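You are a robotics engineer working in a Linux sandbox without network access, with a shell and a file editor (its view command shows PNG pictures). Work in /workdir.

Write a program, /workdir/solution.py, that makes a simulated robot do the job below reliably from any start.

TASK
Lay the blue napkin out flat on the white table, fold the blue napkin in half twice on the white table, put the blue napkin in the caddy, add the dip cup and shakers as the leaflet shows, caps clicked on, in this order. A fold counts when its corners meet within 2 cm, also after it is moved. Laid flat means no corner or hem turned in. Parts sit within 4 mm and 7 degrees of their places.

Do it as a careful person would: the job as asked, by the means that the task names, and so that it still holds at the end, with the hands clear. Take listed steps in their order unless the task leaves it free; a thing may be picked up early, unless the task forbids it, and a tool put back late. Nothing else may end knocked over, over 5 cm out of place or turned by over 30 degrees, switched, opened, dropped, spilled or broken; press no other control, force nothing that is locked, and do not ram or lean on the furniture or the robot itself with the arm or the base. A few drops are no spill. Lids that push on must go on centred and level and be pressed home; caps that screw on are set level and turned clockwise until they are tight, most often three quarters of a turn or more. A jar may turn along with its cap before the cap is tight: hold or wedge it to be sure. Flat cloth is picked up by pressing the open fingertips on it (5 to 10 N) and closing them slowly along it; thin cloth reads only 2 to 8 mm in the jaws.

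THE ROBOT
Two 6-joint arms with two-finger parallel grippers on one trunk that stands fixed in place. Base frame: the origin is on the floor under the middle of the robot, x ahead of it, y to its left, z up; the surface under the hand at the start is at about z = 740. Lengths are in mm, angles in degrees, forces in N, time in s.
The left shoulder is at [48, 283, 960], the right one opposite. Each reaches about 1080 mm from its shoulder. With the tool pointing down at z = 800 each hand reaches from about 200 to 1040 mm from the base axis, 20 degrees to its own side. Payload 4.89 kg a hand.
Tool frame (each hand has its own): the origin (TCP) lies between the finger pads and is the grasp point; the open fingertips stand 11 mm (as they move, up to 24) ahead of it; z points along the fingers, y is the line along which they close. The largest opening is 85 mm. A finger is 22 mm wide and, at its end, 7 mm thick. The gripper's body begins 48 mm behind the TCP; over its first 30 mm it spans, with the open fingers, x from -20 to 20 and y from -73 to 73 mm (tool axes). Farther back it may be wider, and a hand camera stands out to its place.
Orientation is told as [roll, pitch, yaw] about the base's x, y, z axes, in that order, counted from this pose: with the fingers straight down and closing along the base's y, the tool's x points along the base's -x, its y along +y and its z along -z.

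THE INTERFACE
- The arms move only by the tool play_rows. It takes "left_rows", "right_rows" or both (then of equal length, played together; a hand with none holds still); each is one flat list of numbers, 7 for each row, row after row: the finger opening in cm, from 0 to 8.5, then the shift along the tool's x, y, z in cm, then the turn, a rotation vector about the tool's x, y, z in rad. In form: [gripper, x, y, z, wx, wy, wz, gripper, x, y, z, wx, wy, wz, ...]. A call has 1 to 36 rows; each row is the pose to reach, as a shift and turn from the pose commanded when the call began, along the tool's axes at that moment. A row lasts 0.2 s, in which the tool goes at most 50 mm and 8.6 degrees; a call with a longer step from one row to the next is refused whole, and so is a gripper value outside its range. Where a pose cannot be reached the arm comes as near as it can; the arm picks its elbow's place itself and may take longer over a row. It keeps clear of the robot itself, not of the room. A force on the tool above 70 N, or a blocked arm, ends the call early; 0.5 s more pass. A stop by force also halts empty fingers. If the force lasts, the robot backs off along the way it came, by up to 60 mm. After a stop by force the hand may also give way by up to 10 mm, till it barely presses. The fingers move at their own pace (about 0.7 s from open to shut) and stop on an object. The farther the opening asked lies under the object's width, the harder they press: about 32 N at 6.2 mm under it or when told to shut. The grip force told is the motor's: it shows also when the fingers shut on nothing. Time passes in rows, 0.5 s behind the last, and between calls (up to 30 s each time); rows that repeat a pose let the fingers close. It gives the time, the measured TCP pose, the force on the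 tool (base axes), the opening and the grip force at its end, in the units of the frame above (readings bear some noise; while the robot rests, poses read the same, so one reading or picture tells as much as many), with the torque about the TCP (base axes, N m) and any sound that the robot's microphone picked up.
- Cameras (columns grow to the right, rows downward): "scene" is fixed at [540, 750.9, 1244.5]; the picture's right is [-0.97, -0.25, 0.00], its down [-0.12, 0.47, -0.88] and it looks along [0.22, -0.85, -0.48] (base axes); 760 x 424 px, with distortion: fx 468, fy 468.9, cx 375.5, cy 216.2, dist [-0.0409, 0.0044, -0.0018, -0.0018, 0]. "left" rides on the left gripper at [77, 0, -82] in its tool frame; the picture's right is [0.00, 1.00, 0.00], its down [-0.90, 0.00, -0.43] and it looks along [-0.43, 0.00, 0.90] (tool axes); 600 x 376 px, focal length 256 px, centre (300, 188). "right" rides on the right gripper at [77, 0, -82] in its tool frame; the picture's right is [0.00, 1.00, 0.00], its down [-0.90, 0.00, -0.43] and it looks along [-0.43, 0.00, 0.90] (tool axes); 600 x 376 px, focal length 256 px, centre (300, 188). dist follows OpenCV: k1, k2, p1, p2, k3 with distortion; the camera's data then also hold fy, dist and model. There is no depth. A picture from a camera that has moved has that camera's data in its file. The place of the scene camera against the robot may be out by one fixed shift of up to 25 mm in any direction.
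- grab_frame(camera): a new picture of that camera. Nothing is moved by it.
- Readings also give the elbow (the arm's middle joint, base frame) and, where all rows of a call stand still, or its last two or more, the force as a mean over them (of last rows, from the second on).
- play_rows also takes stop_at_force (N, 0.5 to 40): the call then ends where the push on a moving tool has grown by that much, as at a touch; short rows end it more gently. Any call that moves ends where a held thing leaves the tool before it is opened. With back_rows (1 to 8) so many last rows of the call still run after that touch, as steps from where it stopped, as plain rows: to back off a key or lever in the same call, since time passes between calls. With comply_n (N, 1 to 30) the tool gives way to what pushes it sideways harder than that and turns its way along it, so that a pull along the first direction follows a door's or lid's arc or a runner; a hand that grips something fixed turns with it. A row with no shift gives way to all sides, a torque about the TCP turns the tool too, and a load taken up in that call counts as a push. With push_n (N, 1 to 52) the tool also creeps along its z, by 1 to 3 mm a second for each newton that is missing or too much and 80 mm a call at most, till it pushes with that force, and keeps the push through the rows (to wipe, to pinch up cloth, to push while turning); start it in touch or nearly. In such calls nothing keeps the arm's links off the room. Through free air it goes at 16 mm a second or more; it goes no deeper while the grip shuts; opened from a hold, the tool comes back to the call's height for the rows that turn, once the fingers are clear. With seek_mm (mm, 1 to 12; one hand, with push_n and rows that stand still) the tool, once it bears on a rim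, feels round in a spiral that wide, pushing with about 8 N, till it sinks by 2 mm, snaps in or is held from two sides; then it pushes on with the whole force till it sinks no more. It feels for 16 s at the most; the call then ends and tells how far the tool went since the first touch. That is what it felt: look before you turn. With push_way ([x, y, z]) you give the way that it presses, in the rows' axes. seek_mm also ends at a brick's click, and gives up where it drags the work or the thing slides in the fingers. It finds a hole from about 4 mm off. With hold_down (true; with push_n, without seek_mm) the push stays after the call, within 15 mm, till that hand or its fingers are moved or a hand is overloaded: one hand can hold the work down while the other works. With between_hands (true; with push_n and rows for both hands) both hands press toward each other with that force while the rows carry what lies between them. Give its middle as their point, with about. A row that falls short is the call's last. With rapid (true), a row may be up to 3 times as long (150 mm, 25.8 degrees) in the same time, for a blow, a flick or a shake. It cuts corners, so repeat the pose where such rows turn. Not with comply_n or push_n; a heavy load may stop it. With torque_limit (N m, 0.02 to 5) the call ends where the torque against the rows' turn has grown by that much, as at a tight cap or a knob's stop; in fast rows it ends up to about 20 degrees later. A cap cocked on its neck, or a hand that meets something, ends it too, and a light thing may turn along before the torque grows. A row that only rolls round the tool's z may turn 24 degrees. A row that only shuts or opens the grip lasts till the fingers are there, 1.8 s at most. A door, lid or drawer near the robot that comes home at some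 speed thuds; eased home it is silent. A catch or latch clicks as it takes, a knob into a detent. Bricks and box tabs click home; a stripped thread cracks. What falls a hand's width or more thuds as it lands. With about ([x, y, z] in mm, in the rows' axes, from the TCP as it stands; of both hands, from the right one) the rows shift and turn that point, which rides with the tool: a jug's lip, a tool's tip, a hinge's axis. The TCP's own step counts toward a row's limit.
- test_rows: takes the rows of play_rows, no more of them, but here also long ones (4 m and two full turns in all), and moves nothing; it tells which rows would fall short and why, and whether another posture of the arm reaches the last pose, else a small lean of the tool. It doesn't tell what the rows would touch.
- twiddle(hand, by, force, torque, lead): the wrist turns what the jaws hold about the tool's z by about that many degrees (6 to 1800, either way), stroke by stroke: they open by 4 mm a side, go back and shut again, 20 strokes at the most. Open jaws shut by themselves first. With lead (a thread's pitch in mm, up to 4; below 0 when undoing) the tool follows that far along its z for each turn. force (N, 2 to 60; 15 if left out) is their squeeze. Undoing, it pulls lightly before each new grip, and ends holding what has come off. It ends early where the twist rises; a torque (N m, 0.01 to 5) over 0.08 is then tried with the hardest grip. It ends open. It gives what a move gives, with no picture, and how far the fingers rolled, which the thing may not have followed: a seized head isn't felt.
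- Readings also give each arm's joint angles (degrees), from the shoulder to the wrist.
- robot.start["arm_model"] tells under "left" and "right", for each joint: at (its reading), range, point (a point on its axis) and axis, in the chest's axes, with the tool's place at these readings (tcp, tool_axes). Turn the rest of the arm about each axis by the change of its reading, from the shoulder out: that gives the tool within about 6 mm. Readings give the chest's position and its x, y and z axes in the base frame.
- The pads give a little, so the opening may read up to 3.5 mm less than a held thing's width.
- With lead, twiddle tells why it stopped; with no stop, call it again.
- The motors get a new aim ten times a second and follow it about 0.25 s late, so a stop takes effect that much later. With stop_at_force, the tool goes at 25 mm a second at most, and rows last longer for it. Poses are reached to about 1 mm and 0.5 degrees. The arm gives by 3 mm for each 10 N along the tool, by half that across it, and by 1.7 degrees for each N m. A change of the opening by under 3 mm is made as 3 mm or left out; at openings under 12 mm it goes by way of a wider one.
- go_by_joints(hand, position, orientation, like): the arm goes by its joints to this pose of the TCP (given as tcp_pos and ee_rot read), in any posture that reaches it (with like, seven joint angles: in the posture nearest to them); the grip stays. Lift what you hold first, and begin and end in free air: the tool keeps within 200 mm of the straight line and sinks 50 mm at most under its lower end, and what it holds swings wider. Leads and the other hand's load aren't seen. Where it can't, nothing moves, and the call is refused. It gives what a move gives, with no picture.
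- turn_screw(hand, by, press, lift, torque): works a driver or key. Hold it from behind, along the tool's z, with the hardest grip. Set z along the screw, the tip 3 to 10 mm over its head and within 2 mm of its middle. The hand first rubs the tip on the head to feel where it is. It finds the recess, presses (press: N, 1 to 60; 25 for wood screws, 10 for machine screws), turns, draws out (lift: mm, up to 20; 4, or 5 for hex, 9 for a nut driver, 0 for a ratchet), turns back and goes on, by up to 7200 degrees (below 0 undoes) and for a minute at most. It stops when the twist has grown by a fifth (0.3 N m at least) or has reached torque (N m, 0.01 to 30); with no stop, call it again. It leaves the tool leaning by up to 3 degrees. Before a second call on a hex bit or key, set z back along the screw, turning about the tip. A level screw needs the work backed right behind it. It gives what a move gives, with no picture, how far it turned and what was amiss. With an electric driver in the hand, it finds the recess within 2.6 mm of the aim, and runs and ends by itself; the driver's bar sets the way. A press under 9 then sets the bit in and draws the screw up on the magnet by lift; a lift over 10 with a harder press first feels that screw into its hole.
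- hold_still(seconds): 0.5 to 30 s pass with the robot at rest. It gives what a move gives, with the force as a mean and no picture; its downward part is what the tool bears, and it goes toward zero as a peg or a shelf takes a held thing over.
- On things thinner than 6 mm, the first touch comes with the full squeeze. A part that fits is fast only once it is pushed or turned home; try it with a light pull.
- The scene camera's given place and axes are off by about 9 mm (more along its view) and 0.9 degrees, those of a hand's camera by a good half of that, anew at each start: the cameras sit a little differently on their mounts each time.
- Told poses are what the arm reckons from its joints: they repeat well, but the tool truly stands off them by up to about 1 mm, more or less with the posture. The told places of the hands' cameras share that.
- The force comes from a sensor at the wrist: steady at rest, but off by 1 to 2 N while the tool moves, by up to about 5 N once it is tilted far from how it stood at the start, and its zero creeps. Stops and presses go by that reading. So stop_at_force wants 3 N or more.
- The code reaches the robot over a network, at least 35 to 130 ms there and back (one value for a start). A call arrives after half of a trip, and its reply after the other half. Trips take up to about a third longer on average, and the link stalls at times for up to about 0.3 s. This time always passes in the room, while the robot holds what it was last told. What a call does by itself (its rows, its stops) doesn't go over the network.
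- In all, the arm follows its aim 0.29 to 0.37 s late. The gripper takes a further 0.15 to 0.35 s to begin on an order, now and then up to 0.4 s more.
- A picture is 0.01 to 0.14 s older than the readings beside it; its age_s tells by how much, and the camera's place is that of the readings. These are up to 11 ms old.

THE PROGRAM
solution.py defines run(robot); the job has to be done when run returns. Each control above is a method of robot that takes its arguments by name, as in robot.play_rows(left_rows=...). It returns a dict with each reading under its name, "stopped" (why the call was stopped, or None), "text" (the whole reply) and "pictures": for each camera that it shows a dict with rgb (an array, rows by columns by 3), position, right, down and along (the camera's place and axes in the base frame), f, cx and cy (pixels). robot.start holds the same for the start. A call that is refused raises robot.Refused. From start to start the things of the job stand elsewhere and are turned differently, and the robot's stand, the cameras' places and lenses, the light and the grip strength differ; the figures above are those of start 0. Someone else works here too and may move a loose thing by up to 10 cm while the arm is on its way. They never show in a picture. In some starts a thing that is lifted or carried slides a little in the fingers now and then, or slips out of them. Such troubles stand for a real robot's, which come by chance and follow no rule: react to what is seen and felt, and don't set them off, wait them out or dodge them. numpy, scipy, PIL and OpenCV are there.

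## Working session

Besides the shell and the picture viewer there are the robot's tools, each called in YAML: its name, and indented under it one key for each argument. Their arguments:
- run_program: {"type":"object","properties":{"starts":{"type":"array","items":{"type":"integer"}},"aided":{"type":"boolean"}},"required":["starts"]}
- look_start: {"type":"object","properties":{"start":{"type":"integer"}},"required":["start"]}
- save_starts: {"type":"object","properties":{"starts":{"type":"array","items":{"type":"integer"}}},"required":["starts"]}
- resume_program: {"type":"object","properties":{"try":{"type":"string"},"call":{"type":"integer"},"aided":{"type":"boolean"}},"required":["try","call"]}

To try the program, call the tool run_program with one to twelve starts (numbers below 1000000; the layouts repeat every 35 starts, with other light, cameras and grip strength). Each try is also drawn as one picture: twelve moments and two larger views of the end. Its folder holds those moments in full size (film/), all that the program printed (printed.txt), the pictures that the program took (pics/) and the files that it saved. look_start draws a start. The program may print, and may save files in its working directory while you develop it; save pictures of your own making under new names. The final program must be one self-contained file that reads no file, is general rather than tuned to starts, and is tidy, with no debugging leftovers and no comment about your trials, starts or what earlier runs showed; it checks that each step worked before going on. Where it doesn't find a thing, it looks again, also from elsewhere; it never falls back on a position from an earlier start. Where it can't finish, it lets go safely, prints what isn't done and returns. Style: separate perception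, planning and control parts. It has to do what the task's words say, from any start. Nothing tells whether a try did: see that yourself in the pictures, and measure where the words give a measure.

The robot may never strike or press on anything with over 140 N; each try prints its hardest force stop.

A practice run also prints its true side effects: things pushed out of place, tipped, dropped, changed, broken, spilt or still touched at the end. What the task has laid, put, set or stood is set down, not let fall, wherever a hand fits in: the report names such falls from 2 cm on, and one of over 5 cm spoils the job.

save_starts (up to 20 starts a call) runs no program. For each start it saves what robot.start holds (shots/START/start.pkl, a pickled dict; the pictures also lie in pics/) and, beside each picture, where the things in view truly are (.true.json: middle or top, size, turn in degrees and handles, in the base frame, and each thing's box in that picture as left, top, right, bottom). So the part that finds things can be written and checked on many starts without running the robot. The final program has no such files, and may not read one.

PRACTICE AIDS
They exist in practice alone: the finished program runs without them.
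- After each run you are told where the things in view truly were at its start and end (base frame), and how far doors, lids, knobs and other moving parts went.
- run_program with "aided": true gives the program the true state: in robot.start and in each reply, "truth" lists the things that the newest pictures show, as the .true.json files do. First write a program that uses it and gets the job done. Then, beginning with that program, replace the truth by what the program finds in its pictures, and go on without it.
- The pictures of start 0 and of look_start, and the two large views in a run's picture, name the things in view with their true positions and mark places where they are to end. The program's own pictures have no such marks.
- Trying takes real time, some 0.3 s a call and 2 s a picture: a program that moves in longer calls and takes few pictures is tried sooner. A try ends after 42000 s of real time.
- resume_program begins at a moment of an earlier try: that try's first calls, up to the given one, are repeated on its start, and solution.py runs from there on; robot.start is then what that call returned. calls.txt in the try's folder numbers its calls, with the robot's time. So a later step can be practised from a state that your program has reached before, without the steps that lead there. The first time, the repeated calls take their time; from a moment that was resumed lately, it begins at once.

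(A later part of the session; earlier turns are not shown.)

```bash
cd /workdir; cat src/b_perception.py
```

```text
# --------------------------------------------------------------------------------------
# Perception
# --------------------------------------------------------------------------------------

OPEN_FINGER = np.array([(0, 376), (0, 335), (110, 285), (162, 222), (222, 222), (222, 305),
                        (170, 376)])


class Area:
    """A level grid; its rows run along x and its columns along y."""

    def __init__(self, low, high, step=1.0):
        self.low, self.step = vec(*low), step
        axes = [np.arange(a, b, step) for a, b in zip(low, high)]
        self.cells = np.stack(np.meshgrid(*axes, indexing="ij"), -1)

    def place(self, index):
        return self.low + np.asarray(index, float) * self.step

    def read(self, image, xy):
        index = (xy - self.low) / self.step
        return map_coordinates(image, [index[..., 0], index[..., 1]], order=1)


class View:
    """A hand camera's picture. The mount (shift, turn) corrects the camera's told pose."""

    def __init__(self, hand, picture, mount):
        self.hand = hand
        self.rgb = white_balanced(picture["rgb"].astype(np.float32))
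        self.grey = self.rgb.mean(2)
        self.focal = picture["f"]
        self.centre = vec(picture["cx"], picture["cy"])
        self.told_position = vec(*picture["position"])
        self.told_axes = np.array([picture[k] for k in ("right", "down", "along")], float).T
        self.clear = np.zeros(self.grey.shape, np.float32)
        self.clear[3:-24, 3:-3] = 1
        mirrored = OPEN_FINGER * [-1, 1] + [self.grey.shape[1], 0]
        cv2.fillPoly(self.clear, [OPEN_FINGER, mirrored], 0)
        self.remount(mount)

    def remount(self, mount):
        self.position = self.told_position + self.told_axes @ mount[:3]
        self.axes = self.told_axes @ turn(mount[3:])

    def project(self, points):
        local = (points - self.position) @ self.axes
        return self.centre + self.focal * local[..., :2] / np.maximum(local[..., 2:], 1)

    def from_above(self, area, z):
        """The picture laid on the area at height z, and how well each cell is seen (0: not)."""
        pixels = self.project(at_height(area.cells, z)).astype(np.float32)
        rgb = cv2.remap(self.rgb, pixels, None, cv2.INTER_CUBIC, borderMode=cv2.BORDER_REPLICATE)
        seen = cv2.remap(self.clear, pixels, None, cv2.INTER_NEAREST)
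        height = self.position[2] - z
        distance = np.hypot(norm(area.cells - self.position[:2]), height)
        return np.maximum(rgb, 0), seen * (200 * height / distance ** 2) ** 4


def read_picture(image, pixels):
    return map_coordinates(image, [pixels[..., 1], pixels[..., 0]], order=1)


def blur(image, sigma):
    return cv2.GaussianBlur(image.astype(np.float32), (0, 0), sigma)


def disc(diameter):
    return cv2.getStructuringElement(cv2.MORPH_ELLIPSE, (diameter, diameter))


def brightness(rgb):
    return np.log(rgb.mean(2) + 15)


def blueness(rgb):
    return (rgb[..., 2] - rgb[..., 0]) / (rgb.sum(2) + 30)


def greenness(rgb):
    return (2 * rgb[..., 1] - rgb[..., 0] - rgb[..., 2]) / (rgb.sum(2) + 30)


def white_balanced(rgb):
    """The picture with its bright, nearly colourless parts (the table) made grey."""
    pale = (abs(blueness(rgb)) < 0.08) & (rgb.mean(2) >= np.median(rgb.mean(2)))
    tint = np.median(rgb[pale], 0) if pale.sum() > 2000 else np.ones(3, np.float32)
    return rgb * (tint.mean() / tint)


def edge_field(image, area, faint):
    """The direction of the image's slope, fading out where it is under `faint` per mm."""
    slope = np.stack(np.gradient(blur(image, max(0.7, 0.6 / area.step)), area.step), -1)
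    return slope / np.sqrt((slope ** 2).sum(-1, keepdims=True) + faint ** 2)


def pattern_mean(image, area, offsets, weights):
    """For each cell, the weighted mean of the image at the given offsets from it."""
    offsets = offsets / area.step
    reach = int(abs(offsets).max()) + 2
    kernel = np.zeros((2 * reach + 1, 2 * reach + 1), np.float32)
    for corner in itertools.product((0, 1), repeat=2):
        index = np.floor(offsets).astype(int) + corner
        share = np.prod(1 - abs(offsets - index), axis=1)
        np.add.at(kernel, tuple((index + reach).T), share * weights / len(offsets))
    return cv2.filter2D(image.astype(np.float32), -1, kernel)


def contour_match(field, area, offsets, normals):
    """For each cell, how well the edges follow a contour set there (-1 to 1)."""
    return sum(pattern_mean(field[..., k], area, offsets, normals[:, k]) for k in (0, 1))


RING = heading(np.arange(0, 360, 3.0))


def ring_match(field, area, radius):
    return contour_match(field, area, RING * radius, RING)


def ring_mean(image, area, radius, weights=1.0):
    return pattern_mean(image, area, RING * radius, weights)


def caddy_contour(caddy, per_side):
    """Points along the caddy's four sides, with their outward normals."""
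    along = np.linspace(-0.9, 0.9, per_side)[:, None]
    normals = heading(np.arange(4) * 90.0)
    local = np.vstack([(n + along * left_of(n)) * CADDY_HALF for n in normals])
    normals = np.repeat(heading(np.arange(4) * 90.0 + caddy.angle), per_side, 0)
    return caddy.to_base(local), normals


def find_caddy(view):
    """The caddy's rough place, as the dark rectangle of its size; None if it isn't in view."""
    area = Area(view.position[:2] - (350, 500), view.position[:2] + (450, 500), 4.0)
    rgb, seen = view.from_above(area, CADDY_TOP - 5)
    field = edge_field(brightness(rgb), area, 0.02) * (seen > 0)[..., None]
    found, best = None, 0.55
    for angle in range(-88, 90, 4):
        score = contour_match(field, area, *caddy_contour(Caddy(vec(0, 0), angle), 60))
        if score.max() > best:
            best = score.max()
            found = Caddy(area.place(np.unravel_index(score.argmax(), score.shape)), angle)
    return found


def caddy_silhouette(view, caddy):
    xy, normals = caddy_contour(caddy, 30)
    faces_camera = ((view.position[:2] - xy) * normals).sum(1) > 0
    return at_height(xy, np.where(faces_camera, TABLE_Z, CADDY_TOP)), at_height(normals, 0.0)


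def trace_caddy(view, caddy, reach):
    """Dark-to-bright edges within `reach` pixels of the caddy's expected silhouette."""
    points, normals = caddy_silhouette(view, caddy)
    pixels = view.project(points)
    along = unit(view.project(points + np.cross(normals, [0, 0, 1])) - pixels)
    across = left_of(along)
    across *= np.sign(((view.project(points + normals) - pixels) * across).sum(1))[:, None]
    steps = np.arange(-reach, reach + 0.1, 0.25)
    line = pixels[:, None] + steps[:, None] * across[:, None]
    grey = blur(view.grey, 0.6)
    profile = np.mean([read_picture(grey, line + k * along[:, None]) for k in (-1, 0, 1)], 0)
    rise = profile[:, 4:] - profile[:, :-4]
    peak, height = rise.argmax(1), rise.max(1)
    weight = np.maximum(rise - 0.6 * height[:, None], 0)
    weight *= abs(np.arange(rise.shape[1]) - peak[:, None]) < 7
    offset = (weight * steps[2:-2]).sum(1) / (weight.sum(1) + 1e-9)
    visible = read_picture(view.clear, line).min(1) > 0.9
    good = visible & (height > 6) & (peak > 0) & (peak < rise.shape[1] - 1)
    return good, (pixels + offset[:, None] * across)[good], across[good], visible.sum()


def fit_caddy(views, caddy, mounts, calibrate=()):
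    """Fit the caddy's place, and the mounts of the hands in `calibrate`, to its silhouettes.

    Returns the caddy and the mounts, or None if too little of the silhouettes agrees.
    """
    def unpack(x):
        fitted = {**mounts, **dict(zip(calibrate, x[4:].reshape(-1, 6)))}
        for view in views:
            view.remount(fitted[view.hand])
        return Caddy(x[:2], x[2]), fitted

    def misfit(x, edges):
        model, _ = unpack(x)
        gaps = [((view.project(caddy_silhouette(view, model)[0][good]) - found) * across).sum(1)
                for view, (good, found, across, _) in zip(views, edges)]
        return np.concatenate([np.concatenate(gaps) + x[3], x[3:] * stiffness])

    stiffness = np.concatenate([[1.0]] + [[0.1] * 3 + [1.0] * 3] * len(calibrate))
    x = np.concatenate([caddy.middle, [caddy.angle, 0]] + [mounts[hand] for hand in calibrate])
    for reach in (16, 10, 5, 3, 2):
        edges = [trace_caddy(view, unpack(x)[0], reach) for view in views]
        x = least_squares(misfit, x, loss="cauchy", f_scale=reach / 6, args=(edges,)).x
    agreeing = (abs(misfit(x, edges)) < 1).sum()
    if agreeing < max(0.6 * sum(edge[3] for edge in edges), 35 * len(views)):
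        return None
    return unpack(x)


def find_table_edge(views, low, high, axis):
    """Where the innermost long straight edge crosses `axis` (0: the front, 1: the left end)."""
    area = Area(low, high)
    total, weight = 0, 0
    for view in views:
        rgb, seen = view.from_above(area, TABLE_Z)
        seen = cv2.erode((seen > 0).astype(np.uint8), disc(9))
        slope = edge_field(brightness(rgb), area, 0.01)[..., axis]
        total = total + (slope * seen).sum(1 - axis)
        weight = weight + seen.sum(1 - axis)
    strength = abs(total) / np.maximum(weight, 120)
    peaks = np.flatnonzero((strength == maximum_filter1d(strength, 9)) & (strength > 0.6))
    if len(peaks) == 0:
        return None
    return low[axis] + (peaks[0] if axis else peaks[-1])


def hole_crown(light, area):
    """How clearly each cell is the middle one of a cap's nine holes."""
    spots = blur(light, 1.8 / area.step) - blur(light, 0.7 / area.step)

    def shifted(offset):
        move = np.hstack([np.eye(2), -offset[::-1, None] / area.step])
        return cv2.warpAffine(spots, move, spots.shape[::-1])

    crown = np.array([shifted(7.8 * way) for way in heading(np.arange(48) * 7.5)])
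    best = 0
    for phase in range(6):
        holes = np.sort(np.concatenate([crown[phase::6], spots[None]]), 0)
        between = np.maximum(crown[(phase + 3) % 6::6].mean(0), 0)
        best = np.maximum(best, (holes[1] - between) / (abs(holes[4:]).mean(0) + 0.012))
    return best


def part_score(view, area, kind, foot):
    """How much each cell looks like the middle of such an upright part, and how well it's seen."""
    top = foot + HEIGHT[kind]
    rgb, seen = view.from_above(area, top)
    light, green = brightness(rgb), greenness(rgb)
    darkness = ring_mean(light, area, 34) - ring_mean(light, area, 12)
    if kind == CUP:
        edges = edge_field(green, area, 0.015)
        score = (ring_match(edges, area, 16.8) - ring_match(edges, area, 20.0)) / 1.5
    elif kind == SALT:
        edges = edge_field(light, area, 0.012)
        score = ring_match(edges, area, 11.8) - 0.7 * ring_match(edges, area, 14.5).clip(max=0)
        score *= np.clip(4 - darkness / 0.28, 0, 1) / 1.3
    elif kind == PEPPER:
        # A dark body on the pale table, or else a dark mouth in a lighter neck.
        edges = edge_field(brightness(view.from_above(area, top - 12)[0]), area, 0.03)
        body = ring_match(edges, area, 19.5)
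        neck = ring_match(edge_field(light, area, 0.012), area, 11.8)
        mouth = np.log(np.quantile(view.grey, 0.75) + 15) - ring_mean(light, area, 7)
        if foot == TABLE_Z:
            neck = np.minimum(neck, body + 0.3)
        score = np.maximum(body * np.clip(darkness / 0.5 - 0.7, 0, 1) / 0.85,
                           neck * np.clip(mouth / 0.5 - 1.2, 0, 1))
    else:
        score = hole_crown(light, area) / 0.5
    if kind != CUP:
        score *= np.clip(2 - ring_mean(green, area, 17) / 0.025, 0, 1)
    score *= np.clip(2 - abs(ring_mean(blueness(rgb), area, 8)) / 0.08, 0, 1)
    return score, seen * cv2.erode((seen > 0).astype(np.uint8), disc(2 * int(14 / area.step) + 1))


def part_map(views, area, kind, foot):
    scores, weights = zip(*(part_score(view, area, kind, foot) for view in views))
    scores = np.array([blur(cv2.dilate(score, disc(5)), 1.0) for score in scores])
    return (scores * weights).sum(0) / (np.sum(weights, 0) + 1e-4)


def find_parts(views, area, bare, kinds):
    """The best matches for the wanted kinds, among upright parts on the area's bare cells."""
    maps = {kind: part_map(views, area, kind, TABLE_Z) * bare for kind in HEIGHT}
    wanted, parts = list(kinds), []
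    while wanted:
        kind = max(maps, key=lambda k: maps[k].max())
        if maps[kind].max() < 0.66:
            break
        xy = area.place(np.unravel_index(maps[kind].argmax(), maps[kind].shape))
        if kind in wanted:
            wanted.remove(kind)
            parts.append(Part(kind, xy))
        for score in maps.values():
            score[norm(area.cells - xy) < 1.9 * PART_RADIUS] = 0
        if kind not in wanted:
            maps[kind][:] = 0
    return parts


def pinpoint(view, part, within):
    """The part's exact place in a close view, or None if it isn't near where it should be."""
    area = Area(part.xy - within - 40, part.xy + within + 40, 0.5)
    score, seen = part_score(view, area, part.kind, part.foot)
    score *= (seen > 0) & (norm(area.cells - part.xy) < within)
    if score.max() < 0.7:
        return None
    near = norm(area.cells - area.place(np.unravel_index(score.argmax(), score.shape))) < 3
    return np.average(area.cells[near], 0, np.maximum(score[near] - 0.7 * score.max(), 0))


@dataclass
class HemMark:
    """Where the hem would lie if it were flat, the way out there, and how far it falls short."""

    place: np.ndarray
    outward: np.ndarray
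    short: float


class Napkin:
    """The napkin's footprint on the table."""

    def __init__(self, area, mask, light):
        self.area, self.light = area, light
        contour = max(cv2.findContours(mask, cv2.RETR_EXTERNAL, cv2.CHAIN_APPROX_NONE)[0],
                      key=cv2.contourArea)
        self.outline = area.place(contour[:, 0, ::-1])
        if cv2.contourArea(self.outline.astype(np.float32), True) < 0:
            self.outline = self.outline[::-1]
        self.cover = cv2.contourArea(contour) / NAPKIN_SIDE ** 2
        outside = cv2.drawContours(np.ones_like(mask), [contour], 0, 0, cv2.FILLED)
        self.gap = cv2.distanceTransform(outside, cv2.DIST_L2, 3)
        middle, size, angle = cv2.minAreaRect(self.outline.astype(np.float32))
        quarter_turns = round(angle / 90)
        self.middle = vec(*middle)
        self.size = vec(*size)[::-1] if quarter_turns % 2 else vec(*size)
        self.ahead = heading(angle - 90 * quarter_turns)
        self.left = left_of(self.ahead)

    def distance(self, xy):
        inside = np.clip(xy, self.area.cells[0, 0], self.area.cells[-1, -1])
        return self.area.read(self.gap, inside) + norm(xy - inside)

    def corners(self):
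        """Near right, far right, far left, near left."""
        ways = [a * self.ahead + b * self.left for a, b in ((-1, -1), (1, -1), (1, 1), (-1, 1))]
        return np.array([self.outline[np.argmax(self.outline @ way)] for way in ways])

    def square_corner(self, rough, ways):
        """Where the two edges that face these ways meet, even if the very corner is rounded."""
        return rough + sum(way * ((self.edge_point(rough - 24 * across, way) - rough) @ way)
                           for way, across in (ways, ways[::-1]))

    def square_corners(self):
        return np.array([self.square_corner(rough, [way * np.sign((rough - self.middle) @ way)
                                                    for way in (self.ahead, self.left)])
                         for rough in self.corners()])

    def sides(self):
        corners = self.corners()
        return norm(np.roll(corners, -1, 0) - corners)

    def edge_point(self, near, outward):
        """Where the outline crosses the line through `near`, on its `outward` side."""
        offsets = self.outline - near
        crossing = offsets[(abs(offsets @ left_of(outward)) < 6) & (abs(offsets @ outward) < 60)]
        return near + outward * np.quantile(crossing @ outward, 0.7) if len(crossing) else near

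    def chords(self, sideways, shares):
        """The ends of lines across the napkin, from left to right or from far to near."""
        near_right, far_right, far_left, near_left = self.corners()
        hems = (((near_left, far_left), (near_right, far_right)) if sideways
                else ((far_right, far_left), (near_right, near_left)))
        chords = []
        for share in shares:
            start, end = (a + share * (b - a) for a, b in hems)
            outward = unit(start - end)
            chords.append((self.edge_point(start, outward), self.edge_point(end, -outward)))
        return np.array(chords)

    def middle_stripe(self, chords):
        """Where the pattern's middle stripe crosses these chords."""
        guess = max(chords, key=lambda chord: norm(chord[1] - chord[0])).mean(0)
        crossings = []
        for start, end in chords:
            along = unit(end - start)
            steps = np.arange((start - guess) @ along + 12, (end - guess) @ along - 12)
            middle = start + along * ((guess - start) @ along)
            strip = middle + steps[:, None, None] * along + np.arange(-8, 9)[:, None] * left_of(along)
            profile = self.area.read(self.light, strip).mean(1) + 10
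            profile = profile / uniform_filter1d(profile, int(STRIPE_PITCH)) - 1
            crossings.append((middle, along, profile @ np.exp(2j * np.pi * steps / STRIPE_PITCH)))
        common = sum(wave for _, _, wave in crossings)
        return np.array([middle + along * STRIPE_PITCH / (2 * np.pi)
                         * (np.angle(common) + np.angle(wave / common))
                         for middle, along, wave in crossings])

    def middle_line(self, chords):
        """The cloth's middle on these chords: it runs along one side of the middle stripe."""
        stripe = self.middle_stripe(chords)
        to_start, to_end = np.quantile(norm(chords - stripe[:, None]), 0.7, axis=0)
        aside = np.clip((to_end - to_start) / 2, -STRIPE_HALF_WIDTH, STRIPE_HALF_WIDTH)
        return stripe + aside * unit(chords[:, 1] - chords[:, 0])

    def crease_ends(self, sideways):
        """The ends of the line that halves the sideways or the other chords, with the ways out."""
        chords = self.chords(sideways, np.linspace(0.12, 0.88, 6))
        line = self.middle_line(chords)
        if self.cover < 0.6:
            # Layers that are shifted against each other share the error if the outline is halved.
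            uncurled = norm(chords[:, 1] - chords[:, 0]) > NAPKIN_SIDE
            line[uncurled] = chords[uncurled].mean(1)
        along = unit(line[3:].mean(0) - line[:3].mean(0))
        half = self.size[0 if sideways else 1] / 2
        return [(self.edge_point(line.mean(0) + half * way, way), way) for way in (along, -along)]

    def hem_marks(self):
        """Marks along the far, near, left and right hem of an open napkin, and at its corners."""
        hems = []
        for sideways, shares in ((False, (0.05, 0.15, 0.38, 0.62, 0.85, 0.95)),
                                 (True, (0.15, 0.38, 0.62, 0.85))):
            chords = self.chords(sideways, shares)
            middles = self.middle_line(chords)
            hems += [[HemMark(middle + unit(end - middle) * NAPKIN_SIDE / 2, unit(end - middle),
                              NAPKIN_SIDE / 2 - norm(end - middle))
                      for end, middle in zip(ends, middles)] for ends in chords.swapaxes(0, 1)]
        far, near, left, right = hems
        corners = []
        for end, side in ((far[0], right[-1]), (far[-1], left[-1]), (near[0], right[0]), (near[-1], left[0])):
            place = end.place + side.outward * ((side.place - end.place) @ side.outward)
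            outward = unit(end.outward + side.outward)
            corners.append(HemMark(place, outward, ((place - self.outline) @ outward).min() - 3))
        return far + near + left + right + corners

    def inward(self, tip):
        return unit(self.outline[norm(self.outline - tip) < 30].mean(0) - tip)

    def sharpness(self):
        """How far each outline point stands out from its neighbours: about 11 at a corner."""
        smooth = uniform_filter1d(self.outline, 55, axis=0, mode="wrap")
        inward = left_of(unit(np.roll(smooth, -1, 0) - np.roll(smooth, 1, 0)))
        return ((smooth - self.outline) * inward).sum(1)

    def is_folded(self, folds, slack=0.0):
        """Whether it fills the rectangle that so many folds leave when the corners meet."""
        sides = vec(*FOLDED_SIDES[folds])
        return (np.all(abs(np.sort(self.size) - sides) < sides / 30 + slack)
                and self.cover * NAPKIN_SIDE ** 2 > (0.905 if folds else 0.935) * self.size.prod())

    def full_length(self):
        """Its length from near to far, with what may hang out of sight over the table's edge."""
        return max(self.size[0], NAPKIN_SIDE / (1 if self.size[0] > 250 else 2) - 2)

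    def is_open(self):
        """Whether it lies spread out, if maybe with curled hems."""
        return (self.cover > 0.86 and self.sides().min() > NAPKIN_SIDE - 50
                and self.size.max() < NAPKIN_SIDE + 25)

    def follows_pattern(self, start, end):
        """How well the check pattern just inside this edge is lined up with it (-1 to 1)."""
        along = unit(end - start)
        strip = (start + np.arange(15, norm(end - start) - 15)[:, None, None] * along
                 + np.arange(8, 45)[:, None] * left_of(along))
        dx, dy = np.gradient(blur(self.area.read(self.light, strip), 1.2))
        slope = dx + 1j * dy
        return (np.cos(4 * np.angle(slope)) * abs(slope) ** 2).sum() / (abs(slope) ** 2).sum()

    def hems(self):
        """Long straight edges that run with the pattern, as (start, end), anticlockwise."""
        simple = cv2.approxPolyDP(self.outline.astype(np.float32), 2.5, True)[:, 0].astype(float)
        hems = []
        for first, count in itertools.product(range(len(simple)), range(1, len(simple) - 1)):
            chain = simple[(first + np.arange(count + 1)) % len(simple)]
            start, end = chain[0], chain[-1]
            bow = abs((chain - start) @ left_of(unit(end - start))).max()
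            if 245 < norm(end - start) < NAPKIN_SIDE + 15 and bow < 18:
                hems.append((start, end))
        return [hem for hem in hems if self.follows_pattern(*hem) > 0.45]


def find_napkin(views, area, z=TABLE_Z + 2):
    """The largest blue patch that all the views agree on, or None."""
    pictures, weights = map(np.array, zip(*(view.from_above(area, z) for view in views)))
    blue = np.array([blur(blueness(rgb), 1.0) for rgb in pictures])
    blue = np.where(weights > 0, blue, np.inf).min(0)
    blue[np.isinf(blue)] = 0
    core = cv2.morphologyEx((blue > 0.13).astype(np.uint8), cv2.MORPH_CLOSE, disc(15))
    core = cv2.morphologyEx(core, cv2.MORPH_OPEN, disc(5))
    if core.sum() < 4000:
        return None
    mask = core | (cv2.dilate(core, disc(11)) & (blue > 0.065))
    mask = cv2.morphologyEx(mask, cv2.MORPH_OPEN, disc(3))
    light = np.take_along_axis(pictures[..., 0], weights.argmax(0)[None], 0)[0]
    return Napkin(area, mask, light)
```

```bash
cd /workdir; ls; ls runs 2>/dev/null | tail -30; cat dev/build.sh; cat dev/v9.py; cat dev/wrap.py; sed -n 328,342p src/d_control.py
```

```text
__pycache__
dev
pics
runs
shots
solution.py
src
start0
062_start114
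062_start115
062_start116
062_start117
062_start118
062_start121
063_start104
063_start134
063_start135
063_start136
063_start137
063_start138
063_start139
063_start140
063_start141
063_start142
063_start143
063_start144
064_start145
064_start146
064_start147
064_start148
064_start169
064_start170
064_start171
064_start172
064_start175
064_start178
064_start180
064_start181
#!/bin/bash
# usage: build.sh [final | extra dev files]
cd /workdir
if [ "$1" == final ]; then cat src/[a-e]_*.py > solution.py; else cat src/[a-e]_*.py dev/wrap.py "$@" > solution.py; fi
python3 -c "import ast;ast.parse(open('solution.py').read())"; wc -l solution.py
LIMIT=3600
def _K(): return np.array(_S['truth']['blue napkin'][0]['own_corners']).astype(int).tolist() if _S['truth'].get('blue napkin') else None
_trace(Scene,'see_corner_shift',lambda s,r,h,e,z:(h,e,r,_K()))
_trace(Scene,'see_drag',lambda s,r,h,e,z:(h,e,'DRAG %d'%r,[s.arms.width(h) for h in HANDS],_K()))
_trace(Napkin,'is_folded',lambda s,r,f,slack=0:('CHECK',f,slack,bool(r),'%dx%d'%tuple(s.size.round()),'%.3f'%(s.cover*333**2/s.size.prod()),_nt()))
_trace(ClothHandling,'scoop',lambda s,r,T:(r,[s.arms.width(h) for h in HANDS],_K()))
_oe=overhangs_evenly
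def overhangs_evenly(n,t):
    r=_oe(n,t); log('even',r,(t.front-n.square_corners()[[3,0],0]).round(),round(n.ahead[1]*57,1)); return r
_lf=Job.lay_flat
def _lf2(s):
    r=_lf(s)
    if r: log('STAGE flat',_nt())
    return r
Job.lay_flat=_lf2
_trace(Arms,'push',lambda s,r,h,f,**k:(f,k,'z %.1f'%s.pose(h).z))


# ---- dev logging
import time as _t, traceback as _tb, builtins as _b, os as _os
_T0=_t.time(); _S={'clock':0,'n':0,'truth':{}, 'pic':0}
_f=open('log.txt','a')
np.set_printoptions(precision=1,suppress=True,linewidth=250)
def log(*a):
    _b.print('[%d c%d %ds]'%(_S['clock'],_S['n'],_t.time()-_T0),*a,file=_f); _f.flush()
def print(*a):
    _b.print(*a); log('>>',*a)
def _nt():
    t=_S['truth'].get('blue napkin')
    if not t: return ''
    K=np.array(t[0]['own_corners']); D=norm(K[:,None]-K[None])
    return 'TRUE open %.2f top %d K %s near %s max %.0f'%(t[0]['lies_open'],t[0]['top_z'],K.astype(int).tolist(),np.sort(D,1)[:,1].round().astype(int).tolist(),D.max())
class _R:
    def __init__(s,r): s.r=r; s.start=r.start; s.Refused=r.Refused
    def __getattr__(s,k):
        f=getattr(s.r,k)
        def g(**kw):
            rep=f(**kw); _S['n']+=1; _S['clock']=rep.get('clock',_S['clock']) or _S['clock']
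            T={}
            for t in rep.get('truth') or []:
                if 'centre' in t: T.setdefault(t['name'],[]).append(t)
            _S['truth'].update(T)
            if k=='grab_frame': _S['pic']+=1
            for l in rep['text'].split('\n'):
                if not l.startswith(('left_','right_','chest','clock','left joints','right joints','truth','every row')) and 'hardest press' not in l and 'stops so far' not in l and k!='grab_frame' and 'as much as was asked' not in l and l.strip(): log('   note:',k,l[:200])
            return rep
        return g
def _trace(cls,name,after=None):
    f=getattr(cls,name)
    def g(self,*a,**k):
        r=f(self,*a,**k)
        log(name,*(after(self,r,*a,**k) if after else ()))
        return r
    setattr(cls,name,g)
def _err(kind,xy):
    T=_S['truth'].get(kind)
    if not T or xy is None: return ''
    t=min(T,key=lambda t:norm(np.array(t['centre'][:2])-xy)); return 'err%s z%d tilt%s'%(xy-t['centre'][:2],t['centre'][2],t['tilt'])
_fn=find_napkin
def find_napkin(views,area,*a):
    n=_fn(views,area,*a)
    if n is not None and area.cells.shape[0]>300:
        log('napkin',n.middle,'size',n.size,'ang %.0f'%np.degrees(np.arcsin(n.ahead[1])),'sides',n.sides(),'cover %.3f'%(n.cover),_nt())
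        P,W=map(np.array,zip(*(v.from_above(area,*(a or (742,))) for v in views)))
        im=np.take_along_axis(P,W.argmax(0)[None,:,:,None],0)[0].clip(0,255).astype(np.uint8)[:,:,::-1].copy()
        for p in (n.outline[::6]-area.low).astype(int): im[p[0],p[1]]=(0,255,255)
        c=int(np.clip(n.middle[1]-area.low[1]-260,0,im.shape[1]-520))
        cv2.imwrite('nap_%03d.jpg'%_S['n'],im[:460,c:c+520][::-1,::-1])
    return n
_pp=pinpoint
def pinpoint(view,part,within):
    r=_pp(view,part,within); log('pinpoint',part.kind,r,_err(part.kind,r)); return r
_trace(Scene,'calibrate',lambda s,r:(s.caddy,s.table,s.mounts))
_trace(Scene,'see_caddy',lambda s,r:(s.caddy.middle,round(s.caddy.angle,2)))
_trace(Scene,'see_parts',lambda s,r,**k:(r,s.table.left_end,[(p.kind[:3],*p.xy.astype(int).tolist()) for p in s.parts]))
_trace(ClothHandling,'pinch',lambda s,r,p,*a,**k:[(h,s.arms.pose(h).xy,round(q.yaw),s.arms.width(h)) for h,q in p.items()])
for _n in('lay_by_hem','shake_out','turn_page','lay_in_tray','heap_in_middle','recover'): _trace(ClothHandling,_n)
_trace(ClothHandling,'wipe',lambda s,r,w:[(h,a[0].xy,a[-1].xy,round(a[0].yaw)) for h,a in w.items()])
_trace(ClothHandling,'shut',lambda s,r,hs,**k:[(h,s.arms.width(h)) for h in hs])
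_hm=Napkin.hem_marks
def _hm2(s):
    M=_hm(s); g=np.array([m.short for m in M]).round().astype(int); log('   marks far',g[:6],'near',g[6:12],'left',g[12:16],'right',g[16:20],'corners',g[20:]); return M
Napkin.hem_marks=_hm2
_trace(ClothHandling,'pull_taut',lambda s,r,*a:(round(r),))
_trace(PartHandling,'set_down',lambda s,r,h,p,g,y:(h,p.kind,g,y,_err(p.kind,g)))
_trace(PartHandling,'insert',lambda s,r,p,xy,*a:(p.kind,_err(p.kind,xy)))
_trace(PartHandling,'press_cap',lambda s,r,xy:(s.arms.snaps_heard,_err(CAP,xy)))
_run=run
def run(robot):
    _S['key']=int(round(robot.start['left_tcp_pos'][0]*10))
    if 'variant' in globals(): variant(_S['key'])
    try: (globals().get('custom') or _run)(_R(robot))
    except Exception:
        log(_tb.format_exc()); _b.print('EXC')
    log('END',_nt())
class _Late(BaseException): pass
LIMIT=3000
_ga=_R.__getattr__
def _ga2(s,k):
    if _t.time()-_T0>LIMIT: raise _Late()
    return _ga(s,k)
_R.__getattr__=_ga2
_run2=run
def run(robot):
    try: _run2(robot)
    except _Late: log('END late',_nt()); _b.print('out of dev time')
        above = self.carry(hand, part, goal, yaw, TABLE_Z + 13)
        self.arms.go(hand, above.raised(-15), stop_at_force=4)
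        self.let_go(hand)
        part.xy, part.foot = goal, TABLE_Z

    def bring_near(self, part):
        """Stand the part in the table's middle, unless the right hand can take it where it is."""
        roomy = finger_room(self.scene, part, part.xy, SEATING_YAW) > 8
        if not (roomy and can_pick("right", part.xy)):
            self.shift("left" if can_pick("left", part.xy) else "right", part, plan_relay)

    def insert(self, part, xy, rim, seat):
        """Lower the part past the rim on to its seat, feeling for the way in if it catches."""
        arms = self.arms
        self.pick("right", part, SEATING_YAW)
```

```bash
cd /workdir; ls runs | wc -l; ls runs/064_start147 | head -30; grep -l "force" runs/0[56]*/log.txt | head -40; grep -h -B3 -A1 -i "force on the tool\|above 70\|over 70" runs/06[01]*/log.txt | cut -c1-220 | head -90
```

```text
242
calls.txt
film
film.png
log.txt
nap_023.jpg
nap_028.jpg
nap_066.jpg
nap_083.jpg
nap_094.jpg
nap_109.jpg
nap_125.jpg
nap_136.jpg
nap_148.jpg
nap_168.jpg
nap_180.jpg
nap_200.jpg
nap_210.jpg
nap_224.jpg
pics
printed.txt
solution.py
runs/050_start127/log.txt
runs/056_start100/log.txt
runs/056_start101/log.txt
runs/056_start103/log.txt
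runs/056_start105/log.txt
runs/056_start106/log.txt
runs/056_start107/log.txt
runs/056_start109/log.txt
runs/056_start111/log.txt
```

```bash
cd /workdir; grep -v "note:" runs/064_start175/log.txt | cut -c1-230 | sed -n 1,200p | grep -A28 "STAGE flat" | head -70; tail -22 runs/064_start147/log.txt | cut -c1-250
```

```text
[336 c160 660s] STAGE flat TRUE open 1.00 top 754 K [[522, -186, 752], [517, 144, 741], [846, 147, 750], [843, -180, 754]] near [321, 329, 327, 321] max 465
[349 c166 681s] wipe ('left', array([564.3,  91.3]), array([536.5, 110. ]), 1) ('right', array([ 566.4, -128.7]), array([ 536.5, -110. ]), 1)
[356 c171 687s] napkin [654.5  -2.1] size [334. 337.] ang 0 sides [323.1 336.1 324.  324.1] cover 0.981 TRUE open 0.99 top 754 K [[491, -166, 752], [492, 161, 735], [821, 161, 750], [813, -167, 754]] near [322, 327, 328, 322] max 
[360 c172 690s] is_folded CHECK 0 4 True 334x337 0.967 TRUE open 0.99 top 754 K [[491, -166, 752], [492, 161, 735], [821, 161, 750], [813, -167, 754]] near [322, 327, 328, 322] max 465
[360 c172 690s] even True [13. 13.] 0.0
[374 c176 711s] scoop True [1.5, 1.5] [[490, -165, 754], [491, 162, 744], [821, 161, 750], [813, -167, 754]]
[380 c179 747s] see_corner_shift left [755.5 163.4] [6. 4.] [[675, -167, 830], [678, 162, 823], [760, 163, 750], [756, -164, 754]]
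[380 c180 748s] see_corner_shift right [ 753.5 -168.3] [8. 4.] [[675, -167, 830], [678, 162, 823], [760, 163, 750], [756, -164, 754]]
[382 c182 763s] see_drag left [761.5 167.4] DRAG 22 [1.5, 1.5] [[746, -162, 770], [743, 165, 763], [783, 165, 750], [777, -161, 754]]
[382 c183 763s] see_drag right [ 761.5 -164.3] DRAG 19 [1.5, 1.5] [[746, -162, 770], [743, 165, 763], [783, 165, 750], [777, -161, 754]]
[387 c185 784s] see_corner_shift left [772.5 167.4] [11.  3.] [[692, -162, 831], [695, 165, 824], [783, 165, 750], [777, -161, 754]]
[387 c186 784s] see_corner_shift right [ 771.  -164.3] [12.  1.] [[692, -162, 831], [695, 165, 824], [783, 165, 750], [777, -161, 754]]
[390 c188 796s] see_drag left [783.5 169.4] DRAG 22 [1.5, 1.5] [[768, -160, 770], [765, 167, 763], [805, 167, 750], [799, -159, 754]]
[390 c189 796s] see_drag right [ 783.  -162.3] DRAG 19 [1.5, 1.5] [[767, -160, 770], [765, 167, 763], [805, 167, 750], [799, -159, 754]]
[395 c191 817s] see_corner_shift left [794.5 169.4] [12.  3.] [[713, -160, 830], [718, 168, 823], [805, 167, 750], [798, -159, 754]]
[395 c192 818s] see_corner_shift right [ 792.5 -162.3] [11.  3.] [[713, -160, 830], [718, 168, 823], [805, 167, 750], [798, -159, 754]]
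[397 c194 830s] see_drag left [806.5 172.4] DRAG 23 [1.5, 1.5] [[788, -157, 770], [789, 170, 763], [829, 170, 750], [820, -156, 753]]
[397 c195 830s] see_drag right [ 803.5 -159.3] DRAG 20 [1.5, 1.5] [[788, -157, 770], [789, 170, 763], [829, 170, 750], [820, -156, 754]]
[406 c198 846s] turn_page
[416 c203 854s] napkin [736.    9.1] size [179.7 337.1] ang -1 sides [173.  330.1 176.1 332. ] cover 0.524 TRUE open 0.54 top 753 K [[800, -159, 742], [802, 170, 750], [829, 170, 751], [820, -156, 753]] near [23, 27, 27, 23] max 3
[420 c204 857s] is_folded CHECK 1 0 False 180x337 0.960 TRUE open 0.54 top 753 K [[800, -159, 742], [802, 170, 750], [829, 170, 751], [820, -156, 753]] near [23, 27, 27, 23] max 330
[420 c204 857s] >> trying again: the first fold's corners do not meet
[420 c204 857s] recover
[420 c204 857s] recover
[420 c204 857s] >> stopped: 1 tries were not enough for the napkin folded in the caddy. Not done: the napkin folded in the caddy, the dip cup seated, the salt shaker seated, the pepper shaker seated, the cap on the salt shaker, th
[420 c204 857s] END TRUE open 0.54 top 753 K [[800, -159, 742], [802, 170, 750], [829, 170, 751], [820, -156, 753]] near [23, 27, 27, 23] max 330
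[392 c181 735s] is_folded CHECK 1 4 True 337x168 0.956 TRUE open 0.51 top 752 K [[491, -98, 743], [814, -90, 742], [823, -95, 741], [492, -97, 736]] near [7, 10, 10, 7] max 332
[392 c181 735s] even True [13. 10.] 0.6
[405 c185 762s] scoop True [2.1, 2.1] [[490, -97, 751], [812, -88, 742], [821, -93, 741], [487, -94, 744]]
[412 c188 799s] see_corner_shift left [756.6  70.1] [-4.  7.] [[692, -92, 823], [752, -83, 742], [752, -94, 741], [681, -92, 823]]
[412 c189 800s] see_corner_shift right [757.1 -94.9] [2. 1.] [[692, -92, 823], [752, -83, 742], [752, -94, 741], [681, -92, 823]]
[415 c191 818s] see_drag left [752.6  74.1] DRAG 3 [2.1, 2.1] [[761, -87, 757], [756, -84, 741], [752, -94, 742], [753, -88, 761]]
[415 c192 819s] see_drag right [759.1 -90.9] DRAG -7 [2.1, 2.1] [[761, -87, 757], [756, -84, 741], [752, -94, 742], [753, -88, 761]]
[424 c195 840s] turn_page
[434 c200 848s] napkin [684.3  -9.1] size [171. 172.] ang 0 sides [167.  161.  161.1 169. ] cover 0.249 TRUE open 0.27 top 759 K [[765, -90, 744], [757, -87, 741], [752, -94, 741], [768, -88, 751]] near [8, 9, 9, 8] max 20
[453 c210 861s] napkin [683.8  -8.6] size [170. 167.] ang 0 sides [165. 160. 160. 163.] cover 0.242 TRUE open 0.27 top 759 K [[765, -90, 744], [757, -87, 741], [752, -94, 741], [768, -88, 751]] near [8, 9, 9, 8] max 20
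[453 c210 861s] is_folded CHECK 2 0 True 170x167 0.947 TRUE open 0.27 top 759 K [[765, -90, 744], [757, -87, 741], [752, -94, 741], [768, -88, 751]] near [8, 9, 9, 8] max 20
[459 c214 866s] see_caddy [ 688.1 -414.9] -0.04
[472 c220 895s] wipe ('right', array([661.8,  -8.6]), array([544.8, -11.9]), 0)
[477 c224 899s] napkin [566.4 -12.9] size [171.1 169.1] ang 1 sides [166.1 162.2 161.  166. ] cover 0.248 TRUE open 0.26 top 758 K [[649, -93, 744], [641, -90, 741], [636, -97, 741], [652, -91, 751]] near [8, 9, 9, 8] max 20
[481 c225 902s] is_folded CHECK 2 4 True 171x169 0.952 TRUE open 0.26 top 758 K [[649, -93, 744], [641, -90, 741], [636, -97, 741], [652, -91, 751]] near [8, 9, 9, 8] max 20
[481 c225 902s] even True [20. 19.] 0.8
[495 c229 935s] scoop True [2.8, 8.7] [[646, -93, 744], [639, -90, 741], [633, -97, 741], [645, -92, 752]]
[504 c231 1010s] >> trying again: a layer has slipped out of the fingers
[520 c237 1087s] recover
[520 c237 1087s] recover
[520 c237 1087s] >> stopped: 1 tries were not enough for the napkin folded in the caddy. Not done: the napkin folded in the caddy, the dip cup seated, the salt shaker seated, the pepper shaker seated, the cap on the salt shaker, the cap on the pepper
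[520 c237 1087s] END TRUE open 0.26 top 760 K [[570, -494, 747], [574, -494, 753], [579, -502, 748], [571, -494, 746]] near [1, 7, 11, 1] max 12
```

```bash
cd /workdir; grep -h "calibrate\|see_parts" runs/064_start175/log.txt runs/064_start147/log.txt runs/061_start100/log.txt | cut -c1-420; grep -l custom dev/*.py; sed -n 165,186p runs/064_start175/calls.txt | cut -c1-150; grep -v "note:" runs/061_start100/log.txt | cut -c1-200 | grep -n -B3 -A14 lay_in_tray | head -60
```

```text
[33 c18 28s] calibrate Caddy(middle=array([ 688.5, -364.7]), angle=np.float64(0.38343272992000815)) Table(front=np.float64(502.4610113077608), left_end=None, work_y=np.float64(-6.688609292191018)) {'left': array([-5. ,  2. ,  7.5, -0.5, -0.2, -0.2]), 'right': array([-1.6, -4.7,  2.5,  0.1,  1.3,  0. ])}
[69 c41 74s] see_parts True 567.311390707809 [('sha', 566, 211), ('dip', 671, 41), ('sha', 607, 311), ('pep', 829, 333), ('sal', 681, 129)]
[157 c90 162s] see_parts True 567.311390707809 [('sha', 549, 388), ('sha', 607, 311), ('dip', 655, 425), ('sal', 703, 340), ('pep', 829, 333)]
[34 c18 28s] calibrate Caddy(middle=array([ 687.8, -414.9]), angle=np.float64(-0.019795778365762965)) Table(front=np.float64(501.81311334623774), left_end=None, work_y=np.float64(-56.92388219016749)) {'left': array([-0.1, -1.8, -2.7, -0.3, -0.3,  0. ]), 'right': array([ 7.2, -4.2, -0.4, -0.2,  0.3, -0.3])}
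[72 c41 76s] see_parts True 518.0761178098326 [('sha', 757, 445), ('dip', 579, 403), ('sha', 615, -35), ('pep', 640, 80), ('sal', 741, 382)]
[141 c79 143s] see_parts True 518.0761178098326 [('sha', 757, 445), ('dip', 579, 404), ('sha', 548, 267), ('pep', 642, 266), ('sal', 741, 383)]
[33 c18 26s] calibrate Caddy(middle=array([ 688.8, -365.2]), angle=np.float64(0.2758240432035781)) Table(front=np.float64(502.8096230388778), left_end=None, work_y=np.float64(-7.2243644197155845)) {'left': array([-5. ,  1.4, -4.8,  0.1,  0.4, -0.2]), 'right': array([ 0.2,  0. ,  0.5, -0.4,  0.1, -0.7])}
[71 c41 92s] see_parts True 565.7756355802844 [('sha', 712, 306), ('sha', 611, 137), ('dip', 563, 217), ('sal', 675, 40), ('pep', 655, 406)]
[161 c91 177s] see_parts True 565.7756355802844 [('sha', 712, 306), ('sal', 561, 411), ('dip', 561, 314), ('sha', 800, 351), ('pep', 655, 406)]
[756 c357 1497s] see_parts True 565.7756355802844 [('sha', 712, 305), ('sal', 560, 411), ('dip', 561, 314), ('sha', 800, 351), ('pep', 655, 405)]
dev/i1.py
dev/i2.py
dev/i3.py
dev/i4.py
dev/j1.py
dev/j10.py
dev/j2.py
dev/j3.py
dev/j4.py
dev/j5.py
dev/j6.py
dev/j7.py
dev/j8.py
dev/j9.py
dev/k1.py
dev/p1.py
dev/v3.py
dev/v4.py
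dev/v5.py
dev/v6.py
dev/v7.py
dev/wrap.py
165 348.1 s play_rows
166 349.2 s play_rows
167 352.4 s play_rows
168 354.5 s play_rows
169 354.5 s grab_frame
170 356.7 s play_rows
171 356.7 s grab_frame
172 360.9 s play_rows
173 365.9 s play_rows
174 367.4 s play_rows
175 370.3 s play_rows
176 374.0 s play_rows
177 376.9 s play_rows
178 380.5 s play_rows
179 380.5 s grab_frame
180 380.6 s grab_frame
181 382.9 s play_rows
182 383.0 s grab_frame
183 383.1 s grab_frame
184 387.8 s play_rows
185 387.9 s grab_frame
186 387.9 s grab_frame
87-[719 c330 1429s] tips [(array([ 712.5, -309.6]), array([-18.,  -4.])), (array([ 713.1, -416.6]), array([6., 0.]))]
88-[719 c331 1430s] end [3.6, 2.4] [[546, -402, 781], [575, -441, 750], [589, -449, 746], [567, -407, 762]]
89-[719 c332 1431s] end [3.6, 2.4] [[546, -402, 781], [575, -441, 750], [589, -449, 746], [567, -407, 762]]
90:[724 c335 1454s] lay_in_tray
91-[739 c344 1465s] napkin [ 653.  -361.5] size [199.3 181.4] ang -7 sides [197.9 153.3 162.2 136.1] cover 0.268 TRUE open 0.28 top 779 K [[547, -403, 779], [579, -443, 750], [594, -449, 746], [568, -408
92-[739 c344 1465s] STAGE T TRUE open 0.28 top 779 K [[547, -403, 779], [579, -443, 750], [594, -449, 746], [568, -408, 762]] near [27, 17, 17, 27] max 74
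93-[739 c344 1465s] >> done: the napkin folded in the caddy
94-[756 c357 1497s] see_parts True 565.7756355802844 [('sha', 712, 305), ('sal', 560, 411), ('dip', 561, 314), ('sha', 800, 351), ('pep', 655, 405)]
95-[764 c359 1502s] see_caddy [ 688.9 -365.5] 0.27
96-[772 c362 1507s] pinpoint dip cup [561.6 317.6] err[-0.4  0.6] z762 tilt0
97-[818 c377 1564s] insert dip cup err[2.9 2. ] z770 tilt0
98-[822 c379 1566s] see_caddy [ 685.7 -365.4] -0.17
99-[825 c381 1569s] pinpoint dip cup [ 793.8 -366.6] err[-0.2  0.4] z770 tilt0
100-[825 c381 1569s] >> done: the dip cup seated
101-[831 c384 1573s] pinpoint salt shaker [559.6 411.2] err[-2.4 -3.8] z775 tilt0
102-[851 c394 1587s] set_down left salt shaker [672.8 -97.2] 0 err[-3.2 -1.2] z775 tilt0
103-[854 c396 1589s] see_caddy [ 685.9 -365.5] -0.16
104-[862 c399 1593s] pinpoint salt shaker [675.2 -96. ] err[-0.8  0. ] z775 tilt0
```

```bash
cd /workdir; grep -h -i -B2 -A2 "force" runs/056_start10[01]/log.txt | cut -c1-220 | head -50; cat dev/ed.py; cat dev/su.py
```

```text
[639 c286 1674s] napkin [ 656.1 -359. ] size [168.4 170.2] ang -7 sides [163.  161.2 163.1 162.2] cover 0.243 TRUE open 0.26 top 762 K [[584, -275, 746], [587, -270, 754], [584, -269, 756], [598, -271, 746]] near [10, 4,
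[644 c290 1677s] napkin [ 655.5 -358.5] size [167.8 174.2] ang -7 sides [163.8 163.1 163.5 169.2] cover 0.249 TRUE open 0.26 top 762 K [[584, -275, 746], [587, -270, 754], [584, -269, 756], [598, -271, 746]] near [10, 4,
[660 c298 1689s]    note: play_rows stopped in row 5 (right hand): the force on the tool passed its limit at 272 N (the readings are from after the stop); the commanded pose is now the measured one
[674 c299 1786s] shut ('right', 1.9)
[675 c300 1792s] pinch ('right', array([ 614.8, -398.8]), 0, 1.9)
--
[545 c251 1241s] napkin [ 662.6 -464. ] size [165. 172.] ang 0 sides [162.  155.  152.6 171.2] cover 0.234 TRUE open 0.25 top 765 K [[581, -382, 753], [592, -377, 746], [586, -376, 746], [583, -385, 747]] near [7, 6, 6, 
[550 c255 1245s] napkin [ 662.1 -465. ] size [166. 180.] ang 0 sides [163.  162.1 150.5 177.2] cover 0.241 TRUE open 0.25 top 765 K [[581, -382, 753], [592, -377, 746], [586, -376, 746], [583, -385, 747]] near [7, 6, 6, 
[563 c261 1257s]    note: play_rows stopped in row 5 (right hand): the force on the tool passed its limit at 230 N (the readings are from after the stop); the commanded pose is now the measured one
[567 c262 1283s] shut ('right', 6.5)
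[568 c263 1288s] pinch ('right', array([ 621.6, -505.1]), 0, 5.9)
import sys
def sub(f,a,b,n=1):
    p='/workdir/'+f; s=open(p).read()
    assert s.count(a)>=1,(f,a[:60])
    assert n!=1 or s.count(a)==1,('many',f,a[:60])
    open(p,'w').write(s.replace(a,b))
def between(f,a,b,new):
    p='/workdir/'+f; s=open(p).read(); i=s.index(a); j=s.index(b,i+1) if b else len(s)
    open(p,'w').write(s[:i]+new+s[j:])
A,B,C,D,J='src/a_head.py','src/b_perception.py','src/c_planning.py','src/d_control.py','src/e_job.py'
import sys,glob,re
import numpy as np
for pre in sys.argv[1:]:
  for d in sorted(glob.glob('/workdir/runs/%s*'%pre)):
    o=[]; lays=0
    for l in open(d+'/log.txt'):
        g=re.match(r'\[(\d+) c(\d+) (\d+)s\] (.*)',l)
        if not g:
            if 'Error' in l: o.append(l.strip())
            continue
        c,t,r=g.group(2),g.group(3),g.group(4)
        if r.startswith(('lay_by_hem','shake_out','heap_in')): lays+=1
        if r.startswith('STAGE flat'):
            m=re.search(r'open (\S+)',r); o.append('FLAT(%d)@%s/%ss %s'%(lays,c,t,m.group(1) if m else '')); lays=0
        elif 'DRAG' in r: o.append('d'+re.search(r'DRAG (\S+)',r).group(1))
        elif r.startswith('is_folded'):
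            w=r.split(); f,sl,ok=int(w[2]),int(w[3]),w[4]=='True'
            m=re.search(r'near (\[.*\]) max (\d+)',r); gap=(max(eval(m.group(1))) if f==1 else m.group(2)) if m else '?'
            if sl!=4 or not ok: o.append('%s%s %s %s gap%s |'%({0:'F%d'%f,2:'T',4:'slid%d'%f}[sl],'' if ok else '-BAD@'+c,w[5],w[6][1:4],gap))
        elif r.startswith('even False'): o.append('uneven'+r[10:])
        elif r.startswith('scoop False'): o.append('MISS@'+c)
        elif r.startswith('push') and 'seek' in r: o.append('seek')
        elif r.startswith('>> trying'): o.append('!'+r.split('again: ')[1][:34].strip()+'@'+c+'!')
        elif r.startswith('>> stopped'): o.append('STOP '+r[11:60])
        elif r.startswith('END'): o.append('END%s %ss'%(' late' if 'late' in r else '',t))
    print(d.split('start')[-1],' '.join(o))
```

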